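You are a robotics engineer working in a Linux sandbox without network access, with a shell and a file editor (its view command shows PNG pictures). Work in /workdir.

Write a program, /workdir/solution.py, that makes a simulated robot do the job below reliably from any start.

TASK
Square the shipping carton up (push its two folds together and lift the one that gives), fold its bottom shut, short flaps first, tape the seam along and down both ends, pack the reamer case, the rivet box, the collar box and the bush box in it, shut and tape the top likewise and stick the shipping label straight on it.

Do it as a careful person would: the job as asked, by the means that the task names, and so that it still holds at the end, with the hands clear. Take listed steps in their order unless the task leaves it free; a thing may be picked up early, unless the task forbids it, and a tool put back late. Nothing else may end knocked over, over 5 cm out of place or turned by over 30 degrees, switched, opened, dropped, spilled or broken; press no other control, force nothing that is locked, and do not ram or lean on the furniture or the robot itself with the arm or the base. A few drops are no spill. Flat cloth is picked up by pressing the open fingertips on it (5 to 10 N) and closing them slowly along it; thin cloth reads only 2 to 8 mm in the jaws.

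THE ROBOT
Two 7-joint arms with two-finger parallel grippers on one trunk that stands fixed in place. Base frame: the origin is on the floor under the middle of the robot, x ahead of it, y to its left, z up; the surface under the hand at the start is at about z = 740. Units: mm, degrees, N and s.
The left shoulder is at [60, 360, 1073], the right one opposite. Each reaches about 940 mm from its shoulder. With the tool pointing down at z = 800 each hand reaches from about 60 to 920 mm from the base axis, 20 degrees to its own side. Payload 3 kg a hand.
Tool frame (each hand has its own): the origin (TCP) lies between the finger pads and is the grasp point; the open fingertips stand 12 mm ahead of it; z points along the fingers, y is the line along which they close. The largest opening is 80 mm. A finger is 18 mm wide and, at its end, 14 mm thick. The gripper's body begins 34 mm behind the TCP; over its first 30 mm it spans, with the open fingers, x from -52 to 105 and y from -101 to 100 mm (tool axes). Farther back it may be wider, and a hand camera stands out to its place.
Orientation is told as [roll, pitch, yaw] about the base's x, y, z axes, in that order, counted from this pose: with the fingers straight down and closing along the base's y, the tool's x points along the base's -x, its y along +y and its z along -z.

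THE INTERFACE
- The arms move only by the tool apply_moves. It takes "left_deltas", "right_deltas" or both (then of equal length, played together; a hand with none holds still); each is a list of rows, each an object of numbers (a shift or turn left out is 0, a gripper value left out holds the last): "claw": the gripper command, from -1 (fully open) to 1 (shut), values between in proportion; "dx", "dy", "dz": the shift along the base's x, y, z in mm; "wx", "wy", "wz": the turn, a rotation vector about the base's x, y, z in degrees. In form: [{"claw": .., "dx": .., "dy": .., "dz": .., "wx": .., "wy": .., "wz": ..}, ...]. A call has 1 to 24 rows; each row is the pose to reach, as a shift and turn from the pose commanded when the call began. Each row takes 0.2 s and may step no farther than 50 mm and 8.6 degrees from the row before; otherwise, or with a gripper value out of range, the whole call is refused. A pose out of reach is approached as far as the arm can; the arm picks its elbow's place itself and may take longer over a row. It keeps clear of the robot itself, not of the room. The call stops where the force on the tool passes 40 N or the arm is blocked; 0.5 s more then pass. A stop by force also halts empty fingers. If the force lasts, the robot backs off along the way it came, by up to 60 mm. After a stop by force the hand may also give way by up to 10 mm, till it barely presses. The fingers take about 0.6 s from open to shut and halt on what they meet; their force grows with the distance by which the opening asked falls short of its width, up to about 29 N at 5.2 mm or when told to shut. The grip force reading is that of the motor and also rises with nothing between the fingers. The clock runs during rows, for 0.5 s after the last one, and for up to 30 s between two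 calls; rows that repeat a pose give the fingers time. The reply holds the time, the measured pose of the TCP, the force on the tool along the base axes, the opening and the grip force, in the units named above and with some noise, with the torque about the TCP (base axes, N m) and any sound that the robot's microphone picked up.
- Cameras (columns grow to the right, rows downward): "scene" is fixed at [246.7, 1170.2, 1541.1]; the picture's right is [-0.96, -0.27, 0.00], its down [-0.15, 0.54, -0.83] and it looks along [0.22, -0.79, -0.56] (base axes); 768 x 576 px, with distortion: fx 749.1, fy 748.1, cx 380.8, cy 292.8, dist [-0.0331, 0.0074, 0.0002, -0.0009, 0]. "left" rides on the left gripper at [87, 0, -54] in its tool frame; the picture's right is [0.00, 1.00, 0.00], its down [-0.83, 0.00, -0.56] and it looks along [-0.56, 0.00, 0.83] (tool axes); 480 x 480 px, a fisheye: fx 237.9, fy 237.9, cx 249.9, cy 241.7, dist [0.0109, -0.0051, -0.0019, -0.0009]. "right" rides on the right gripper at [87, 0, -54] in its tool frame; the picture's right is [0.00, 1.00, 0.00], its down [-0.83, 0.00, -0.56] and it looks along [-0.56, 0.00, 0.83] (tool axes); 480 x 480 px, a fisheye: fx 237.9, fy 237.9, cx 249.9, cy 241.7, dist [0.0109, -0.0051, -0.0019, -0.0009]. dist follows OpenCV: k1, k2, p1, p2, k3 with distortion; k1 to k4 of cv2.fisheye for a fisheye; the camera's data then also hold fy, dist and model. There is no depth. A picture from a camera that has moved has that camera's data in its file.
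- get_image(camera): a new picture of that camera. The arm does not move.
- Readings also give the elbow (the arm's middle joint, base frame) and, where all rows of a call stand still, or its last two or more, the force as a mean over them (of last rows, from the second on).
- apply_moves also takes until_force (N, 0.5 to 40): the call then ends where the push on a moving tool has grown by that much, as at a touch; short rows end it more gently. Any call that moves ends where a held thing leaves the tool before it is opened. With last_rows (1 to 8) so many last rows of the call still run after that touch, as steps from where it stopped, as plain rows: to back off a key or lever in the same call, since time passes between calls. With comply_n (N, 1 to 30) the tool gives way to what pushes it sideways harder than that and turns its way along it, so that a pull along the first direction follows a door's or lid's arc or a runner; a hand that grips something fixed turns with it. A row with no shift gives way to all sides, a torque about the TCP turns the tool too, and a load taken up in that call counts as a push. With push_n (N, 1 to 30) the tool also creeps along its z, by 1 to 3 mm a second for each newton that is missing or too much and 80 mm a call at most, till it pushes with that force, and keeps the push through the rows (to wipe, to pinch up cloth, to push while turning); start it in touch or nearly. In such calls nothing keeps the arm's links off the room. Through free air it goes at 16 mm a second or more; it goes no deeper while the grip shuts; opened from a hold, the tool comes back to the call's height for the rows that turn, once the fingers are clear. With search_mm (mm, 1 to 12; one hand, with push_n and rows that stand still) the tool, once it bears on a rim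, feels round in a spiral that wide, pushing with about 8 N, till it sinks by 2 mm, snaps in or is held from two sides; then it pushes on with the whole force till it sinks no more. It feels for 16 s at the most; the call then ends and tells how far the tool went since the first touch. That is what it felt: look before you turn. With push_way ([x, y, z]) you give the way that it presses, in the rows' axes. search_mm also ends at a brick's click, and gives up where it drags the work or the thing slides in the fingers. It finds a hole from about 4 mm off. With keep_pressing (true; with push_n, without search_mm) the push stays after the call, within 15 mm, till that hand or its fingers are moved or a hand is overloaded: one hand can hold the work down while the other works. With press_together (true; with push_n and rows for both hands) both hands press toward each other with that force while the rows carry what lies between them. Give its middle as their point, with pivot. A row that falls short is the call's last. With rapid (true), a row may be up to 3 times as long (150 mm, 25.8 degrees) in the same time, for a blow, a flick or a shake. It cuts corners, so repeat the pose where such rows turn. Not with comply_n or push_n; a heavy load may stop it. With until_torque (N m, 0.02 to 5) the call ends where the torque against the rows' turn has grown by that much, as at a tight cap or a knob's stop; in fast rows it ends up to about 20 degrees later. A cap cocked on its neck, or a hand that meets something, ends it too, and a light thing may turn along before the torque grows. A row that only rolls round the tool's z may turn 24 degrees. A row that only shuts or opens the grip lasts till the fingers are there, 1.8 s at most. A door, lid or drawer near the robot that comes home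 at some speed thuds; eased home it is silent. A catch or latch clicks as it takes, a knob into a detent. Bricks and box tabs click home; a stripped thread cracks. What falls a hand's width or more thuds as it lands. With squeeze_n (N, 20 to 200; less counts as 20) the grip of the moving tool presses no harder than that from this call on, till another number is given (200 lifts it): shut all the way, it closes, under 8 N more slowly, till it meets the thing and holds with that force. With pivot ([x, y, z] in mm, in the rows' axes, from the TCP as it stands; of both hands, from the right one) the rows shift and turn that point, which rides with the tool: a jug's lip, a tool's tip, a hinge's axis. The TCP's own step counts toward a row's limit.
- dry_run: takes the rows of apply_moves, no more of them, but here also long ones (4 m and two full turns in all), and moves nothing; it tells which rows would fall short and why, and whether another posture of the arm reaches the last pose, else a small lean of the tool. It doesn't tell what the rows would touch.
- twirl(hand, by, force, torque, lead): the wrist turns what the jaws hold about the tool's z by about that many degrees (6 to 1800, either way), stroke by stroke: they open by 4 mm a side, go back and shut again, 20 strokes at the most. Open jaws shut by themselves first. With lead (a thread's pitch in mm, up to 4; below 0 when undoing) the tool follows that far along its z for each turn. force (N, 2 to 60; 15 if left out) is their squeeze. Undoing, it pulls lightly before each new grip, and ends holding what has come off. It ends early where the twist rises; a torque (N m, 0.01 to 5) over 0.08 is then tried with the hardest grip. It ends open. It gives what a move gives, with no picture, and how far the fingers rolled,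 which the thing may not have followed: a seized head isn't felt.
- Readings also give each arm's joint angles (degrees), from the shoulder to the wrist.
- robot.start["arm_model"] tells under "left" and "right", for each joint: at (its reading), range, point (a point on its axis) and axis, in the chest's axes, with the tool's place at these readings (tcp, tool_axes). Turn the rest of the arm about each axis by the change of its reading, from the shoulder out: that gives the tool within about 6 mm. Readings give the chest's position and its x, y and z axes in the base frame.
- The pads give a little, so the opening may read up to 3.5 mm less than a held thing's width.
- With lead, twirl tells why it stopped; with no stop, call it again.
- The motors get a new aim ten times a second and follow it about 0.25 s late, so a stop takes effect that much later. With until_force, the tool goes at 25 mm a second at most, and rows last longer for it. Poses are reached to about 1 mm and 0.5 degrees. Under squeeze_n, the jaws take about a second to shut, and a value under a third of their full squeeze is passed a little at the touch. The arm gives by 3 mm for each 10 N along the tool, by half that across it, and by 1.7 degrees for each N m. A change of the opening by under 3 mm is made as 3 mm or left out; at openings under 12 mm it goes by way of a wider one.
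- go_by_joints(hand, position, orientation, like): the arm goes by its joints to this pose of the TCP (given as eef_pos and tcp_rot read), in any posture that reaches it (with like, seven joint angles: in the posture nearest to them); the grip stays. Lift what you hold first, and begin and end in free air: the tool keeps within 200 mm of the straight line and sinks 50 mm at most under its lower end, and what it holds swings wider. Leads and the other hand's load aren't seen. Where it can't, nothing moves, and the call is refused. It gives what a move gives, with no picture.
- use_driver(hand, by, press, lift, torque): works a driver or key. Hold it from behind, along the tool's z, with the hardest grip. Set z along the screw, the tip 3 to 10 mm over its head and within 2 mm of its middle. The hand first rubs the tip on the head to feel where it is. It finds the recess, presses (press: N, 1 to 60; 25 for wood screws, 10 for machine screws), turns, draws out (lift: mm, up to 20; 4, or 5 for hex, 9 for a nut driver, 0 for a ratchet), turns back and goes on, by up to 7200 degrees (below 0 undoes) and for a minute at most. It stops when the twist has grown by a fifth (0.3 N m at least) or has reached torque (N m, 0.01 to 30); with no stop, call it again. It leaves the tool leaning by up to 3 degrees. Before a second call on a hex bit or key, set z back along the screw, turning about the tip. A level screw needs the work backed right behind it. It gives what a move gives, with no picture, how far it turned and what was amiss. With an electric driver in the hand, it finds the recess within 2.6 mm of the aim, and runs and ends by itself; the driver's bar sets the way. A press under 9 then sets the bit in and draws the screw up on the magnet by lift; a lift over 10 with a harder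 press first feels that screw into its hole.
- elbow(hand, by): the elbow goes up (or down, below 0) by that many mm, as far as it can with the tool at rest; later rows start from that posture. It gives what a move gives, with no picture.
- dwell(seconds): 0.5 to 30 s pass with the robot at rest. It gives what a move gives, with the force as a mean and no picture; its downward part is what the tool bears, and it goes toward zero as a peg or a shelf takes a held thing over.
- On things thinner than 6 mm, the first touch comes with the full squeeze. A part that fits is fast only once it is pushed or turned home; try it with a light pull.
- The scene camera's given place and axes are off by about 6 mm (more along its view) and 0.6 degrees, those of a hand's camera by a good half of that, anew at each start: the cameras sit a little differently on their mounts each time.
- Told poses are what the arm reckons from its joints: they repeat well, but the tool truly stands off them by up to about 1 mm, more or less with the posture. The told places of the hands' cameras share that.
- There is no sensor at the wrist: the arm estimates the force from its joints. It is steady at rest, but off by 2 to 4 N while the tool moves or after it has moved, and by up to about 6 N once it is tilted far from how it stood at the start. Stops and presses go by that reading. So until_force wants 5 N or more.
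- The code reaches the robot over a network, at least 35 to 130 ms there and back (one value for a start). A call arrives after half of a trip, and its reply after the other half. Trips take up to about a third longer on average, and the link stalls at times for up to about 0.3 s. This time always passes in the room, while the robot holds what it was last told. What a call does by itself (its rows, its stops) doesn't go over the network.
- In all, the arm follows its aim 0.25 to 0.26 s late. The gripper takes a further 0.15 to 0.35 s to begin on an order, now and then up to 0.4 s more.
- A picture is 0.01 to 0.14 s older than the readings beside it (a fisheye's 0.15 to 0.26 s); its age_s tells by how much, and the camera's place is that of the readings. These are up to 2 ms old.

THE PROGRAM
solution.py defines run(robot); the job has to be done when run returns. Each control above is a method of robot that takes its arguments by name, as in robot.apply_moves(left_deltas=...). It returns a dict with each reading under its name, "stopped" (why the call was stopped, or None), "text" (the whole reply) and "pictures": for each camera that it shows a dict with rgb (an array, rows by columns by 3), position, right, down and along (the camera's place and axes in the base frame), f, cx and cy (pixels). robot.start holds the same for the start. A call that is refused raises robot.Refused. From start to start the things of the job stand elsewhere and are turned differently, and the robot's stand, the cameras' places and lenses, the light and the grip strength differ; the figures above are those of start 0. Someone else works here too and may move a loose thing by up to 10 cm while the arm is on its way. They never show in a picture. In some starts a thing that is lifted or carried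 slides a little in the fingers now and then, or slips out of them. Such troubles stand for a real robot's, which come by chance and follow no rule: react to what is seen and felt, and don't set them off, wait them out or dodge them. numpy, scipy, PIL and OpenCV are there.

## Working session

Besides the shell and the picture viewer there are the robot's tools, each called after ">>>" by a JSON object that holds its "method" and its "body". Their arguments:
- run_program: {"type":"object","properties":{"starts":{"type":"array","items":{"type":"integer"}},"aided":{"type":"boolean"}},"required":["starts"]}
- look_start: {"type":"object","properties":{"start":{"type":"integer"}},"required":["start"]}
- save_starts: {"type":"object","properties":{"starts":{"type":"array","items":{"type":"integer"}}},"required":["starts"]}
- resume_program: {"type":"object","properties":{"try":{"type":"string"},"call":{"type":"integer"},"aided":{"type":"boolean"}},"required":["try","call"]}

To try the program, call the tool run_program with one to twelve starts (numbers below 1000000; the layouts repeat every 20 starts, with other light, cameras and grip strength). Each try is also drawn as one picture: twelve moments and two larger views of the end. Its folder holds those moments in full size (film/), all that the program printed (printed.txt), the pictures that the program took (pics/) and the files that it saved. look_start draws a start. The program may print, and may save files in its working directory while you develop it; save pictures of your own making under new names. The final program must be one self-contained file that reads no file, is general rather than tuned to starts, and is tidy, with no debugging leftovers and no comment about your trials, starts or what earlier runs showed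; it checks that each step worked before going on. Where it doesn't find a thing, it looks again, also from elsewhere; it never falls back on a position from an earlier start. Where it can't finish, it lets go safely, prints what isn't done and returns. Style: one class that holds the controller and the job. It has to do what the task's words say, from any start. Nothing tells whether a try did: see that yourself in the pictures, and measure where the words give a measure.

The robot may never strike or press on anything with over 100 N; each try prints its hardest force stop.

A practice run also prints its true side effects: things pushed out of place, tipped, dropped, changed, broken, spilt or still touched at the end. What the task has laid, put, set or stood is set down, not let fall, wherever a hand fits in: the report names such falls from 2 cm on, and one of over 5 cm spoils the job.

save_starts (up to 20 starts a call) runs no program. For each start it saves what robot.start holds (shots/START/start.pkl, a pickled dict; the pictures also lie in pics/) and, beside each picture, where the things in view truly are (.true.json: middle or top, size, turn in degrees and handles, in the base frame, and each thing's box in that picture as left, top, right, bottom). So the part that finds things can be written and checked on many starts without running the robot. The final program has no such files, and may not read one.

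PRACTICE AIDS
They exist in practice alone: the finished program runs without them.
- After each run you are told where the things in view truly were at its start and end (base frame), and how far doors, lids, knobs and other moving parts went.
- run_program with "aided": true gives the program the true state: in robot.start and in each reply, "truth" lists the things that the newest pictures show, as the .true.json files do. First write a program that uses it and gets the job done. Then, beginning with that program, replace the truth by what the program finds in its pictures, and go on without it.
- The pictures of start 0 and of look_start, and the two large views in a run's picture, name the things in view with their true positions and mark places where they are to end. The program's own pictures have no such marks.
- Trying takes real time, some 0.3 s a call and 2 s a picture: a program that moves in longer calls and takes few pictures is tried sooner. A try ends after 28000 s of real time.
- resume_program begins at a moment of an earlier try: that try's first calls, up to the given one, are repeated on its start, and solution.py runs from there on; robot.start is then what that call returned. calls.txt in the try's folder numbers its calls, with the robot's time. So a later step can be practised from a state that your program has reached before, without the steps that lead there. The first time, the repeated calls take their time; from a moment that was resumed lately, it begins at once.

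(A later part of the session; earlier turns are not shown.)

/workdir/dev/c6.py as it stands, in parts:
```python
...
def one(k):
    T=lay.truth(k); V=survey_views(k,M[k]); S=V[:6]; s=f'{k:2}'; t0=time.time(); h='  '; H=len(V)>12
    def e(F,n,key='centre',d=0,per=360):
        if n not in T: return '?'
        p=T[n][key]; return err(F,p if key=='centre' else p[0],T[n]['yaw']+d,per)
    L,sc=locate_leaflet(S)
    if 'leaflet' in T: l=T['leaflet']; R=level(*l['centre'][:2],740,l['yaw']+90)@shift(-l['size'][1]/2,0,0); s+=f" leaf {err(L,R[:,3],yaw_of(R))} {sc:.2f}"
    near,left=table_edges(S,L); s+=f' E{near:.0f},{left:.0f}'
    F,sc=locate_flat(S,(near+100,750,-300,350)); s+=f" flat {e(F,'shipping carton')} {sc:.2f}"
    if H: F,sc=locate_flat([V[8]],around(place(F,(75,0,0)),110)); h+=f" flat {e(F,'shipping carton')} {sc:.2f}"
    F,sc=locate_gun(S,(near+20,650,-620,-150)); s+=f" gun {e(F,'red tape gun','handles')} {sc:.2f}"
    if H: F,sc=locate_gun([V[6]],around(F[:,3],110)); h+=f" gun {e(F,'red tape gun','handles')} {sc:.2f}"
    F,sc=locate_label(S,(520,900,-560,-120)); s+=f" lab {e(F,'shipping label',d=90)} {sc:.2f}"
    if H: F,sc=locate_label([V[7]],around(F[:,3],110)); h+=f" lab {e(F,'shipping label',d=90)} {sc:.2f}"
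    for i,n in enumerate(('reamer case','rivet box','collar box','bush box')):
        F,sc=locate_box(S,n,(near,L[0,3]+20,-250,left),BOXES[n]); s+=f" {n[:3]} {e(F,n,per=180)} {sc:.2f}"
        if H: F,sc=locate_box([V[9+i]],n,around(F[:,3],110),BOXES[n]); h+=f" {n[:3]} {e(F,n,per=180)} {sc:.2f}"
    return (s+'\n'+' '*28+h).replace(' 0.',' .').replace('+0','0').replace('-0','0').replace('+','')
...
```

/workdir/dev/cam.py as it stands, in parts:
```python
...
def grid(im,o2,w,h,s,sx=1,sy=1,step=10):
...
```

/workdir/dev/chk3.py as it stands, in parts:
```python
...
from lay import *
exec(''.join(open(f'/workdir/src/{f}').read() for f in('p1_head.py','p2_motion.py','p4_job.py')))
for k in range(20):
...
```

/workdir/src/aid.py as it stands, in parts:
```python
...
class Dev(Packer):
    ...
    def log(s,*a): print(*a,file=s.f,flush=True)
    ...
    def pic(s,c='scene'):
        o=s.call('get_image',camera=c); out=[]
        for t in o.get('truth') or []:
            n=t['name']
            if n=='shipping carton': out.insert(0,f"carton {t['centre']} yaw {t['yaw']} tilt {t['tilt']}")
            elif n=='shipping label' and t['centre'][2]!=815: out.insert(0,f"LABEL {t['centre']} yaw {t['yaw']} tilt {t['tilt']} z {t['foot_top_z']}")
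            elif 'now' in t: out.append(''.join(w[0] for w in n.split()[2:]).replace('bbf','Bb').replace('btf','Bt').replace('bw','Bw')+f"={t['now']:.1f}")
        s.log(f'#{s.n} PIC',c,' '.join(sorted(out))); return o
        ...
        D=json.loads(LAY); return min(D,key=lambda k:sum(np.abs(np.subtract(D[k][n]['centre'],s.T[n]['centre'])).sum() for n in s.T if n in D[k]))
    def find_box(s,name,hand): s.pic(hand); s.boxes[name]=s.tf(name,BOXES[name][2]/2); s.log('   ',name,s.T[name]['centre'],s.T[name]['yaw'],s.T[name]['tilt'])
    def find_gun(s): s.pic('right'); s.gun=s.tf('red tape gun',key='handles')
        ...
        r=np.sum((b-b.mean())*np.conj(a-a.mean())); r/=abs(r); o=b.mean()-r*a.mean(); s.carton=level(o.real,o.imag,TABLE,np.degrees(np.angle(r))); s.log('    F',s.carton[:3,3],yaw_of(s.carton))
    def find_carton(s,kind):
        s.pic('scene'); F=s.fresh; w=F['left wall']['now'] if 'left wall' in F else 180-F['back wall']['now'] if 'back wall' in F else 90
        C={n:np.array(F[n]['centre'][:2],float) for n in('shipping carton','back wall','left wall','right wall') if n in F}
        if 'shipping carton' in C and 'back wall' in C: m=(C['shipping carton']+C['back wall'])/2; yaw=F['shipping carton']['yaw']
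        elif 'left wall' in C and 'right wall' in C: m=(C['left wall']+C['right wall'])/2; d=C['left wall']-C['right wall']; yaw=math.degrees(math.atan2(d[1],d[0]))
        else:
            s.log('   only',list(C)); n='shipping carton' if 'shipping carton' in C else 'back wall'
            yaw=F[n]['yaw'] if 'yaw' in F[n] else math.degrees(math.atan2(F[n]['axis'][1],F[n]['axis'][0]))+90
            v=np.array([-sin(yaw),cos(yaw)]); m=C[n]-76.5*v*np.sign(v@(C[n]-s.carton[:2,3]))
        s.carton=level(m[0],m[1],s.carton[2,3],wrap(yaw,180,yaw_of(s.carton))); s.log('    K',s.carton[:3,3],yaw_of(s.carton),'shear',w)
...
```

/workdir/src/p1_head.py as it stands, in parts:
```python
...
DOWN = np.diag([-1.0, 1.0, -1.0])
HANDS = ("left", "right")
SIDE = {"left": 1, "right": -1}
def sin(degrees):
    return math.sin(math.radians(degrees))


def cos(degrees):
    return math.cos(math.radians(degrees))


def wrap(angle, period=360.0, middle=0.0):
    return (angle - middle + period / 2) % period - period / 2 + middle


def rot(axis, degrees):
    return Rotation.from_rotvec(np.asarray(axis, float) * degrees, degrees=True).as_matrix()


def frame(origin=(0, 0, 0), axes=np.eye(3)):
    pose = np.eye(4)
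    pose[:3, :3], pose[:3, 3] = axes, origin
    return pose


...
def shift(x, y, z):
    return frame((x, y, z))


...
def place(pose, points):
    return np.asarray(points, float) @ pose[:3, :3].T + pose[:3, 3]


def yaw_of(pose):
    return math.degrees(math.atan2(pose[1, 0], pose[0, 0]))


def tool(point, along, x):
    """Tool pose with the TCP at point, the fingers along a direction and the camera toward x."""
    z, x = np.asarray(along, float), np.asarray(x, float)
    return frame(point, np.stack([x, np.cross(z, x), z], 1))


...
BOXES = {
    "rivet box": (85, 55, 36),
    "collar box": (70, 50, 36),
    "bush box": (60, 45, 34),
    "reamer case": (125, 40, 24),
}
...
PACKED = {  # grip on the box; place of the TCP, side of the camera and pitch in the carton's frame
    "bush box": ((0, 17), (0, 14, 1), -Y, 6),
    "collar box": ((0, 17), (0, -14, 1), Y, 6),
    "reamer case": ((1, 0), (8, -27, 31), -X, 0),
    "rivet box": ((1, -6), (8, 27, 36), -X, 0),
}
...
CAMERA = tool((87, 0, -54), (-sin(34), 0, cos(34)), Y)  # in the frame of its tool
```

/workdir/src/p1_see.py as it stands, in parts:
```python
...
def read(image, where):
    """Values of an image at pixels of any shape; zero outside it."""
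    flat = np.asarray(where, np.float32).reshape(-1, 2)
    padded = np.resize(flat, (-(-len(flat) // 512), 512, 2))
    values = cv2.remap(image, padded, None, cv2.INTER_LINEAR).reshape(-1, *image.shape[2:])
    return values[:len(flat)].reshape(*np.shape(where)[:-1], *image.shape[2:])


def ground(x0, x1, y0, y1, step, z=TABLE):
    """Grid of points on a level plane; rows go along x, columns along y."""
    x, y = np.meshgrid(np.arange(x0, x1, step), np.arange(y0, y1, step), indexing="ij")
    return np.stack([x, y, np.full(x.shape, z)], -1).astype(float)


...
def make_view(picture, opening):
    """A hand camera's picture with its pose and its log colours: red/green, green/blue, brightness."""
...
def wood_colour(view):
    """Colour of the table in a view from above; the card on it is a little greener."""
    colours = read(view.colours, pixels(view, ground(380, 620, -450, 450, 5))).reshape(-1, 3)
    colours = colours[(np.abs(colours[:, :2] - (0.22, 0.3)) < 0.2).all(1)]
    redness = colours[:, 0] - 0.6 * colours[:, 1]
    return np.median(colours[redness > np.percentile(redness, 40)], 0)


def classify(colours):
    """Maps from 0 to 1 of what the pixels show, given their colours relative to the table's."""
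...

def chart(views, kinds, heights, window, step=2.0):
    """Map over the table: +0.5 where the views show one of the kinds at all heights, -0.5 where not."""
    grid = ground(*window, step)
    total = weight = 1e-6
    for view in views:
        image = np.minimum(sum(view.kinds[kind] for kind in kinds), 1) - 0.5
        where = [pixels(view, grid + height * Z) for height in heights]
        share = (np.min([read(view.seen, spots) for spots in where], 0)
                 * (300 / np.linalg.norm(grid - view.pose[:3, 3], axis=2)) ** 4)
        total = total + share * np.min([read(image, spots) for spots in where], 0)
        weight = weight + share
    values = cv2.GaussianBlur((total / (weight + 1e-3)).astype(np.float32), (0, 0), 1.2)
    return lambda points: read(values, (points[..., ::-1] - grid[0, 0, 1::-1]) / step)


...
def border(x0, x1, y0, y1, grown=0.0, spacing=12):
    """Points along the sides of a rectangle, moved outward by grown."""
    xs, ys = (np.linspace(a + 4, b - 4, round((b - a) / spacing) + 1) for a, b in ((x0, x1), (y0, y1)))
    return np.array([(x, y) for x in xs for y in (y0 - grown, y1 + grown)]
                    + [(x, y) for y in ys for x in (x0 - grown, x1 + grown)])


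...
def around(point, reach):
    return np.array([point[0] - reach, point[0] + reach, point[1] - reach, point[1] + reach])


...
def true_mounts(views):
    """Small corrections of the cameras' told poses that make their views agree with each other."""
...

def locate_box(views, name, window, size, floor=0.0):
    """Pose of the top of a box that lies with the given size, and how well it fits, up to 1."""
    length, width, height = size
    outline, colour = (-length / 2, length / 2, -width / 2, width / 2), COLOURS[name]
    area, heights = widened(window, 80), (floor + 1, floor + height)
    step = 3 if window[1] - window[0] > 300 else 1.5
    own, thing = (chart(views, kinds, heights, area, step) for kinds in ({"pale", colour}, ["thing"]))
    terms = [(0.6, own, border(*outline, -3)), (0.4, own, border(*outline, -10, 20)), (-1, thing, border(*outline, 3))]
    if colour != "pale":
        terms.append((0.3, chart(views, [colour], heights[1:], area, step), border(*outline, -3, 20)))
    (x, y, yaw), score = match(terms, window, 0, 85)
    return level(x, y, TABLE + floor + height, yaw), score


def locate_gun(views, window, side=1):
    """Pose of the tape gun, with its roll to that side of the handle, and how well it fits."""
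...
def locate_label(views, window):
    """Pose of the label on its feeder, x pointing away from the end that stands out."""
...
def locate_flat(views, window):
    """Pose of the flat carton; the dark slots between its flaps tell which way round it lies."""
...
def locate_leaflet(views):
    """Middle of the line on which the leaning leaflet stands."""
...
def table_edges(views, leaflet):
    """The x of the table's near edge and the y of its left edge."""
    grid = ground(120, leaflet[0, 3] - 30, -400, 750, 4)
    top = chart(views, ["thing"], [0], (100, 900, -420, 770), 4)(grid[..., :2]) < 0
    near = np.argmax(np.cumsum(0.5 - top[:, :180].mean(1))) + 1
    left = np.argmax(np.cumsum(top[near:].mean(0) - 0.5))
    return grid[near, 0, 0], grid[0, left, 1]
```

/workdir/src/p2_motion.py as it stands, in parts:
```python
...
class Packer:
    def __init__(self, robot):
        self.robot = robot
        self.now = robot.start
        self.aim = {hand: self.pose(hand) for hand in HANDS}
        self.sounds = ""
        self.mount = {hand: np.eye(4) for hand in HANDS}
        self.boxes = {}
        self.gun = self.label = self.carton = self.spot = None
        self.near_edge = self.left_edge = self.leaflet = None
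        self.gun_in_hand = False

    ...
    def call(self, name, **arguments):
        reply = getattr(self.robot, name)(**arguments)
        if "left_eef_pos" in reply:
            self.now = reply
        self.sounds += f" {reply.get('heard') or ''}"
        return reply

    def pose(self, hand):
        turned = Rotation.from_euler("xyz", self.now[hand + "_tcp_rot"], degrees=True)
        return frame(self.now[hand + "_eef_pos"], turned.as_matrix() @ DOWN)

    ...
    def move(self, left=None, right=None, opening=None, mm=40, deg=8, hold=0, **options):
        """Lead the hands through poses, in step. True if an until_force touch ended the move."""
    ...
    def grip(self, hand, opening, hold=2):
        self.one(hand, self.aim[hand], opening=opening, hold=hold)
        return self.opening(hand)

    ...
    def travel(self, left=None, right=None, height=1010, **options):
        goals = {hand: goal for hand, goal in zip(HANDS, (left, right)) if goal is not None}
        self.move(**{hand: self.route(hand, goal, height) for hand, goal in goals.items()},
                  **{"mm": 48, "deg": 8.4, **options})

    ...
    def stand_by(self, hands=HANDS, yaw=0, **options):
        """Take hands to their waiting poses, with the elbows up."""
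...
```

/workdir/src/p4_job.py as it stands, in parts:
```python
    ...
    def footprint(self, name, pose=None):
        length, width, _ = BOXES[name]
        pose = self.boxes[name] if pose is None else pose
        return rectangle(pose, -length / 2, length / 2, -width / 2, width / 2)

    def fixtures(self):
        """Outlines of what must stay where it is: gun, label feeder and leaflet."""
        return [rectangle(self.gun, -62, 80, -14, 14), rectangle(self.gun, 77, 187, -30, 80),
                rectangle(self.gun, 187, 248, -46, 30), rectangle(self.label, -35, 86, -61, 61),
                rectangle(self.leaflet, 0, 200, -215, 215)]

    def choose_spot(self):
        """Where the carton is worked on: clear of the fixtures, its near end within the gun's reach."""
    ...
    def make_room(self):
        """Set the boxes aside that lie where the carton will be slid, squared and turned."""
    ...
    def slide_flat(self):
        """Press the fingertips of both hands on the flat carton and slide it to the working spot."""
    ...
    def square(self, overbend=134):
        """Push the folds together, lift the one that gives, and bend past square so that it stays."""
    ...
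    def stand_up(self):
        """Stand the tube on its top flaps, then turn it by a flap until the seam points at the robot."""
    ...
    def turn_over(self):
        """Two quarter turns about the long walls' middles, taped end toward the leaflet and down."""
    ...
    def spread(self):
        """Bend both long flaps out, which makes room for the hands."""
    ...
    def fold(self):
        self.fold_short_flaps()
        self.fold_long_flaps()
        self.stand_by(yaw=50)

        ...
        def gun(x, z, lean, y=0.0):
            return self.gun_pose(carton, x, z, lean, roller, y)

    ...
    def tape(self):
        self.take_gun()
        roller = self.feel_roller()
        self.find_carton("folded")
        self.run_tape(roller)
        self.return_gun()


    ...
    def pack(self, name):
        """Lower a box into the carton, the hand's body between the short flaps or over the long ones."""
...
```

View /tmp/a.png

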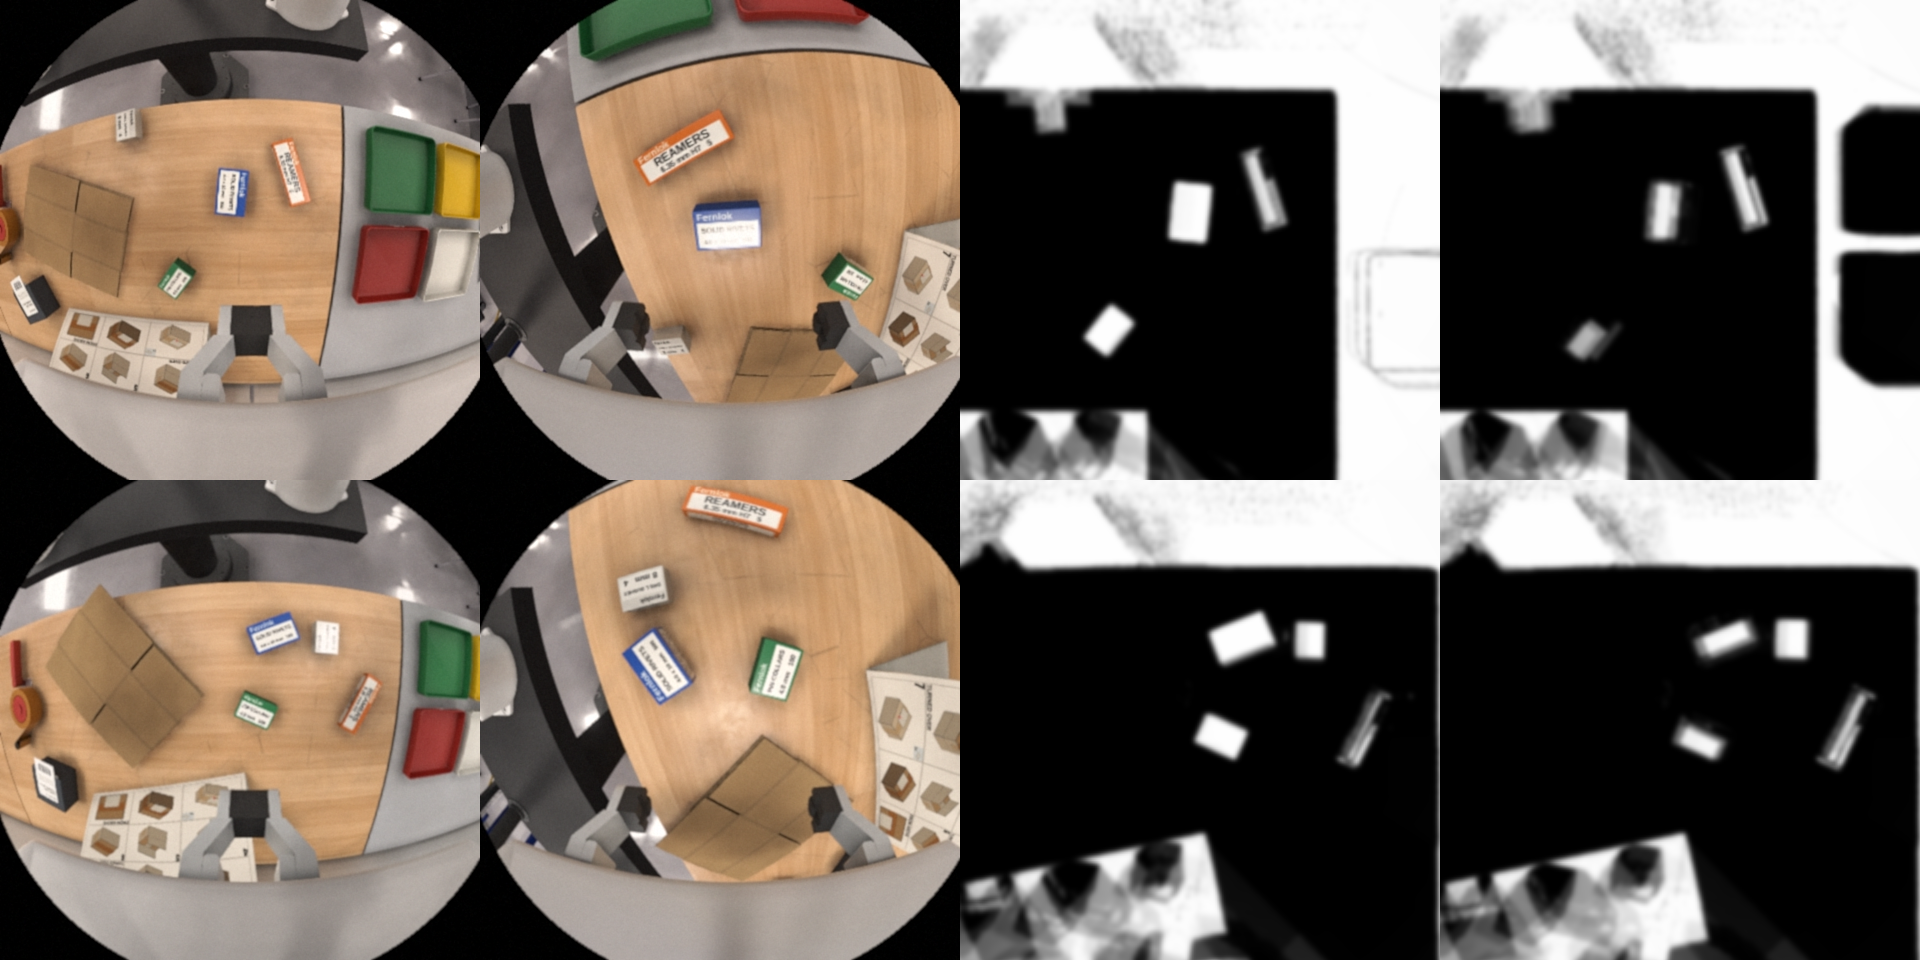

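```bash
cd /workdir/src; python3 - <<'EOF'
s=open('p1_see.py').read()
s=s.replace('''def chart(views, kinds, heights, window, step=2.0):
''','''def lookup(values, window, step):
    return lambda points: read(values, (points[..., ::-1] - (window[2], window[0])) / step)


def chart(views, kinds, heights, window, step=2.0, closed=1):
''')
s=s.replace('''        image = np.minimum(sum(view.kinds[kind] for kind in kinds), 1) - 0.5
''','''        image = np.minimum(sum(view.kinds[kind] for kind in kinds), 1) - 0.5
        image = cv2.morphologyEx(image, cv2.MORPH_CLOSE, np.ones((closed, closed)))
''')
s=s.replace('''    values = cv2.GaussianBlur((total / (weight + 1e-3)).astype(np.float32), (0, 0), 1.2)
    return lambda points: read(values, (points[..., ::-1] - grid[0, 0, 1::-1]) / step)
''','''    return lookup(cv2.GaussianBlur((total / (weight + 1e-3)).astype(np.float32), (0, 0), 1.2), window, step)


def covered(outlines, window, step=3.0):
    """Map over the table that is one inside the outlines."""
    values = np.zeros(ground(*window, step).shape[:2], np.float32)
    for outline in outlines:
        cv2.fillConvexPoly(values, np.int32((outline[:, 1::-1] - (window[2], window[0])) / step + 0.5), 1)
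    return lookup(values, window, step)
''')
s=s.replace('def locate_box(views, name, window, size, floor=0.0):','def locate_box(views, name, window, size, taken=(), floor=0.0):')
s=s.replace('''area, step) for kinds in ({"pale", colour}, ["thing"]))
    terms = [(0.6, own, border(*outline, -3)), (0.4, own, border(*outline, -10, 20)), (-1, thing, border(*outline, 3))]
''','''area, step, 5) for kinds in ({"pale", colour}, ["thing"]))
    rim, core = border(*outline, -3), border(*outline, -10, 20)
    terms = [(0.6, own, rim), (0.4, own, core), (-1, thing, border(*outline, 3)), (-1, covered(taken, area), core)]
''').replace("border(*outline, -3, 20)))","rim))")
open('p1_see.py','w').write(s)
s=open('p2_motion.py').read()
s=s.replace("        self.boxes = {}\n","        self.wood, self.boxes = {}, {}\n")
open('p2_motion.py','w').write(s)
s=open('p1_head.py').read()
open('p1_head.py','w').write(s)
EOF
cat >> p1_see.py <<'EOF'


def eye(point, tilt, yaw):
    """Tool pose with the camera at point, tilted from straight down toward the direction yaw."""
    axes = rot(Z, yaw) @ rot(Y, 34 - tilt) @ DOWN
    return frame(np.asarray(point, float) - axes @ CAMERA[:3, 3], axes)
EOF
cat > p3_vision.py <<'EOF'

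    # ---------------------------------------------------------------- looking

    def look(self, *hands):
        views = []
        for hand in hands:
            view = make_view(self.call("get_image", camera=hand)["pictures"][hand], self.opening(hand))
            if hand not in self.wood:
                self.wood[hand] = wood_colour(view)
            view.hand, view.pose = hand, view.told @ self.mount[hand]
            view.colours -= self.wood[hand]
            view.kinds = classify(view.colours)
            views.append(view)
        return views

    def look_over(self, x, y, z, tilt, yaw, opening=80):
        """Views of both hands from poses that mirror each other."""
        self.move(*(eye((x, y * SIDE[hand], z), tilt, yaw * SIDE[hand]) for hand in HANDS),
                  opening=opening, mm=48, deg=8.4, hold=1)
        return self.look(*HANDS)

    def survey(self):
        """Look the table over from three sides, true up the cameras and find everything."""
        views = self.look_over(470, 230, 1200, 15, 0, 0)
        views += self.look_over(520, 170, 1050, 25, 40) + self.look_over(520, 310, 1050, 25, -100)
        self.mount = true_mounts(views)
        for view in views:
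            view.pose = view.told @ self.mount[view.hand]
        self.leaflet, _ = locate_leaflet(views)
        self.near_edge, self.left_edge = table_edges(views, self.leaflet)
        self.carton, _ = locate_flat(views, (self.near_edge + 100, 750, -300, 350))
        self.gun, _ = locate_gun(views, (self.near_edge + 20, 650, -620, -150))
        self.label, _ = locate_label(views, (520, 900, -560, -120))
        for name in BOXES:
            self.boxes[name], _ = locate_box(views, name, self.table(), BOXES[name], self.taken(name))
        self.choose_spot()

    def table(self):
        return np.array([self.near_edge, self.leaflet[0, 3] + 100, -300, self.left_edge])

    def taken(self, name):
        return [self.footprint(other) for other in self.boxes if other != name] + self.fixtures()

    def find_box(self, name, hand):
        self.boxes[name], self.fit = locate_box(self.look(hand), name, around(self.boxes[name][:, 3], 120), BOXES[name],
                                         self.taken(name))

    def find_gun(self):
        self.gun, self.fit = locate_gun(self.look("right"), around(self.gun[:, 3], 120))

    def find_label(self):
        self.label, self.fit = locate_label(self.look("right"), around(self.label[:, 3], 120))

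    def find_flat(self):
        middle = place(self.carton, (75, 0, 0))
        self.travel(*(eye(middle + (0, 290 * SIDE[hand], 330), 25, -90 * SIDE[hand]) for hand in HANDS),
                    height=900, hold=1)
        self.carton, self.fit = locate_flat(self.look(*HANDS), around(middle, 120))

EOF
cat >> p4_job.py <<'EOF'


    # ---------------------------------------------------------------- labelling

    @staticmethod
    def at_edge(origin, pitch, x, z):
        """Tool that points along x of a frame and down by pitch, one finger over the other."""
        along = np.array([cos(pitch), 0, -sin(pitch)])
        return origin @ tool(np.array([x, 0, z]) - 12 * along, along, -Y)

    def take_label(self):
        """Pinch the end of the label that stands out from the feeder and peel it off."""
        self.travel(right=self.label @ tool((-30, 0, 140), -Z, -X), opening=40, hold=1)
        self.find_label()

        def at(x, z):
            return self.at_edge(self.label, 57, x, z)

        self.travel(right=at(-55, 70), height=950)
        self.move(right=at(-55, 3), mm=15)
        self.move(right=at(-31, 3), mm=4, until_force=10)
        self.move(right=at(-32, 18), mm=3, hold=1)
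        self.grip("right", 0, 4)
        self.move(right=[at(-30, 35), at(-15, 75), at(-10, 130)], mm=6, hold=1)

    def lay_label(self):
        top = self.carton @ shift(0, 37, 52)

        def at(pitch, x, z):
            return self.at_edge(top, pitch, x, z)

        self.travel(right=at(35, -20, 110), height=980, hold=2)
        self.move(right=[at(35, -17, 70), at(38, -27, 50), at(45, -35, 28), at(50, -36, 19)], mm=4, hold=2)
        self.grip("right", 8, 3)
        self.move(right=at(50, -60, 32), mm=3)
        self.move(right=at(50, -110, 100), mm=15)

    def press_label(self):
        def at(x, z):
            return self.carton @ shift(0, 37, 52) @ tool((x, 0, 12 + z), -Z, -X)

        self.travel(right=at(38, 60), height=930, opening=20)
        for x in (38, 0, -40):
            self.move(right=at(x, 15))
            self.move(right=at(x, -8), mm=3, until_force=7)
            self.move(right=at(x, 15))
        self.move(right=at(-40, 110))
EOF
python3 - <<'EOF'
s=open('/workdir/src/aid.py').read()
i,j=s.index('    def find_box'),s.index('    def find_carton')
s=s[:i]+'''    def look(s,*hands):
        import pickle,sys
        V=[]
        for h in hands:
            v,=super().look(h); V.append(v); tag=getattr(s,'tag',None) or sys._getframe(1).f_code.co_name
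            pickle.dump(dict(hand=h,tag=tag,picture=s.now['pictures'][h],truth=s.now.get('truth'),opening=s.opening(h),tool=s.pose(h),mount=s.mount[h],wood=s.wood[h],carton=s.carton,boxes=dict(s.boxes),gun=s.gun,label=s.label,n=s.n),open(f'v_{s.n:03}_{tag}_{h}.pkl','wb'))
        return V
    def snap(s,tag,*hands):
        s.tag=tag; s.look(*hands); s.tag=None
    def err(s,F,n,key='centre',d=0,per=360):
        r=f"{n} {F[:3,3]} {yaw_of(F):.1f} fit {getattr(s,'fit',0):.2f}"
        if n in getattr(s,'fresh',{}):
            t=s.fresh[n]; p=t[key] if key=='centre' else t[key][0]; r+=f" err {F[:2,3]-p[:2]} {wrap(yaw_of(F)-t.get('yaw',0)-d,per):.1f} tilt {t.get('tilt')}"
        s.log('    SEEN',r)
    def find_box(s,name,hand): super().find_box(name,hand); s.err(s.boxes[name],name,per=180)
    def find_gun(s): super().find_gun(); s.err(s.gun,'red tape gun','handles')
    def find_label(s): super().find_label(); s.err(s.label,'shipping label',d=90)
    def find_flat(s): super().find_flat(); s.err(s.carton,'shipping carton')
    def survey(s):
        super().survey(); s.log('    SURVEY spot',s.spot,'edges',s.near_edge,s.left_edge,'leaflet',s.leaflet[:2,3],*[f'{n} {F[:2,3]}' for n,F in s.boxes.items()])
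    def eyes(s,tag,kinds='sd'):
        c=s.carton[:3,3]
        if 'd' in kinds:
            s.travel(eye(c+(190,190,225),45,-135),eye(c+(-190,-190,225),45,45),height=1030,hold=1); s.snap(tag+'-d',*HANDS)
        s.travel(eye(c+(0,280,225),45,-90),eye(c+(0,-280,225),45,90),height=1030,hold=1); s.snap(tag+'-s',*HANDS)
    def pick(s,*a):
        r=super().pick(*a); s.one(r[0],s.aim[r[0]],hold=1); s.snap('held',r[0]); return r
    def take_gun(s):
        super().take_gun(); s.one('right',s.aim['right'],hold=1); s.snap('gunheld','right')
'''+s[j:]
s=s.replace("    def find_carton(s,kind):\n","    def find_carton(s,kind):\n        if not s.gun_in_hand: s.eyes(kind)\n")
open('/workdir/src/aid.py','w').write(s)
EOF
cat > t.py <<'EOF'
@dev
def run(s):
    s.survey(); s.stand_by(); s.make_room(); s.find_flat(); s.slide_flat(); s.square()
    s.eyes('lying'); s.stand_by(yaw=90)
    s.stand_up(); s.stand_by(yaw=90); s.find_carton('open'); s.stand_by(yaw=90); s.spread(); s.eyes('spread'); s.stand_by(yaw=90); s.fold(); s.eyes('folded'); s.stand_by(yaw=50); s.tape()
    s.turn_over(); s.stand_by(yaw=90); s.find_carton('bottom'); s.stand_by(yaw=90); s.spread(); s.eyes('bspread'); s.stand_by(yaw=50)
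    for n in PACKED:
        s.pack(n); s.one('left',s.aim['left'],hold=1); s.snap('packed','left'); s.pic('scene')
    s.stand_by(yaw=90); s.find_carton('full'); s.stand_by(yaw=90); s.fold(); s.eyes('bfolded'); s.stand_by(yaw=50); s.tape(); s.stand_by(yaw=50); s.find_carton('bclosed'); s.stand_by(yaw=50)
    s.take_label(); s.snap('labelheld','right'); s.lay_label(); s.snap('laid','right'); s.pic('scene'); s.press_label(); s.one('right',s.aim['right'],hold=1); s.snap('pressed','right'); s.eyes('end'); s.stand_by(yaw=50); s.pic('scene')
EOF
./mk; cd ../dev; sed -i 's/,left),BOXES\[n\]); s+=/,left),BOXES[n],[rectangle(L,0,200,-215,215)]); s+=/' c6.py; python3 c6.py | sed 's/.*rea /rea /' | paste - - | tr -s ' '
```

```text
rea 1,-2,-1 .41 riv 1,-2,0 .50 col 2,-1,-1 .59 bus 1,0,1 .51	rea 2,0,-1 .82 riv 2,0,0 .96 col 4,-2,0 .81 bus 2,0,0 .82
rea 1,0,-1 .47 riv 1,1,-1 .50 col 0,1,-1 .55 bus 0,3,-2 .33	rea 0,1,-1 .84 riv 0,1,0 .90 col 0,1,0 .94 bus 1,1,0 .76
rea -1,-2,-1 .48 riv -3,0,0 .54 col -2,0,-1 .52 bus -3,0,-2 .55	rea -2,1,0 .57 riv -1,0,0 .83 col -1,-1,0 .71 bus -2,-1,0 .81
rea -2,1,0 .48 riv -1,2,-1 .62 col -3,1,0 .43 bus 1,2,-1 .55	rea -2,3,0 .70 riv 0,2,0 .90 col -1,2,0 .70 bus 0,1,0 .81
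rea 2,-2,0 .47 riv 0,-2,-1 .49 col 1,-2,0 .53 bus -2,-2,2 .50	 
rea -1,3,0 .41 riv -1,0,1 .56 col -1,2,1 .57 bus -4,1,1 .48	rea -2,2,-1 .72 riv 0,2,1 .95 col -1,2,0 .91 bus -1,-1,1 .77
rea -2,-1,-1 .47 riv -2,0,0 .55 col -1,0,0 .63 bus -1,0,-1 .50	rea -1,0,-1 .86 riv -1,0,0 .93 col -1,0,0 .97 bus -1,1,-1 .63
rea -3,-3,0 .47 riv 0,-1,1 .59 col 0,-1,0 .48 bus 2,-2,-2 .56	 
rea -1,-1,1 .43 riv -1,0,0 .48 col -1,-1,0 .56 bus -1,-2,-2 .49	rea 0,0,0 .69 riv 1,-1,0 .85 col -1,-1,0 .95 bus -1,-2,0 .75
rea 2,1,0 .47 riv 1,2,1 .59 col 1,2,0 .57 bus -1,2,-1 .48	rea 2,2,-1 .81 riv 1,1,0 .93 col 1,1,0 .86 bus 2,1,0 .81
rea -2,1,1 .33 riv -3,0,0 .55 col -1,0,1 .58 bus -4,1,2 .49	rea -2,2,-1 .76 riv -1,1,0 .86 col -1,-1,1 .86 bus -1,0,0 .72
rea 1,1,1 .44 riv 1,-1,0 .55 col 2,0,1 .57 bus 3,-2,-1 .46	rea 2,0,0 .82 riv 1,-1,0 .94 col 2,-1,0 .83 bus 2,-1,-1 .73
rea 1,-2,1 .41 riv 1,-2,0 .56 col 1,-1,0 .57 bus -3,-3,2 .22	 
rea 1,-1,0 .45 riv 0,-1,0 .59 col 1,-1,-1 .53 bus -1,-1,-2 .45	rea 1,-2,0 .88 riv 1,-1,0 .95 col 1,-2,0 .96 bus 1,-2,-1 .75
rea -2,-1,-1 .48 riv -1,-1,-1 .60 col -3,-1,0 .56 bus -5,0,0 .38	rea -2,0,-1 .83 riv -2,0,-1 .87 col -3,0,0 .95 bus -4,-1,0 .71
rea 2,1,-1 .43 riv 1,-2,0 .59 col 0,-1,-1 .57 bus 1,-1,0 .54	rea 2,-2,0 .79 riv 2,-2,0 .94 col 1,-2,0 .90 bus 1,-1,0 .78
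rea 2,-1,0 .39 riv 2,-1,0 .56 col 2,-1,-1 .56 bus 0,-1,0 .47	rea 3,-1,1 .51 riv 2,-1,0 .96 col 2,-1,-1 .90 bus 2,-2,0 .80
rea 2,0,-1 .42 riv 0,-1,0 .56 col 0,0,0 .59 bus 0,0,0 .56	rea 2,0,0 .77 riv 0,0,0 .95 col -1,0,0 .93 bus 0,0,0 .81
rea 2,1,1 .46 riv 2,1,0 .59 col 3,0,1 .42 bus 1,0,1 .56	rea 2,1,0 .65 riv 2,0,1 .94 col 2,0,0 .86 bus 2,0,-1 .77
rea 2,-2,-1 .45 riv 1,-1,1 .51 col 2,-1,-2 .49 bus 0,-1,0 .36	rea 0,-1,0 .61 riv 0,-1,0 .95 col 1,-1,-1 .94 bus 0,-2,1 .83
```

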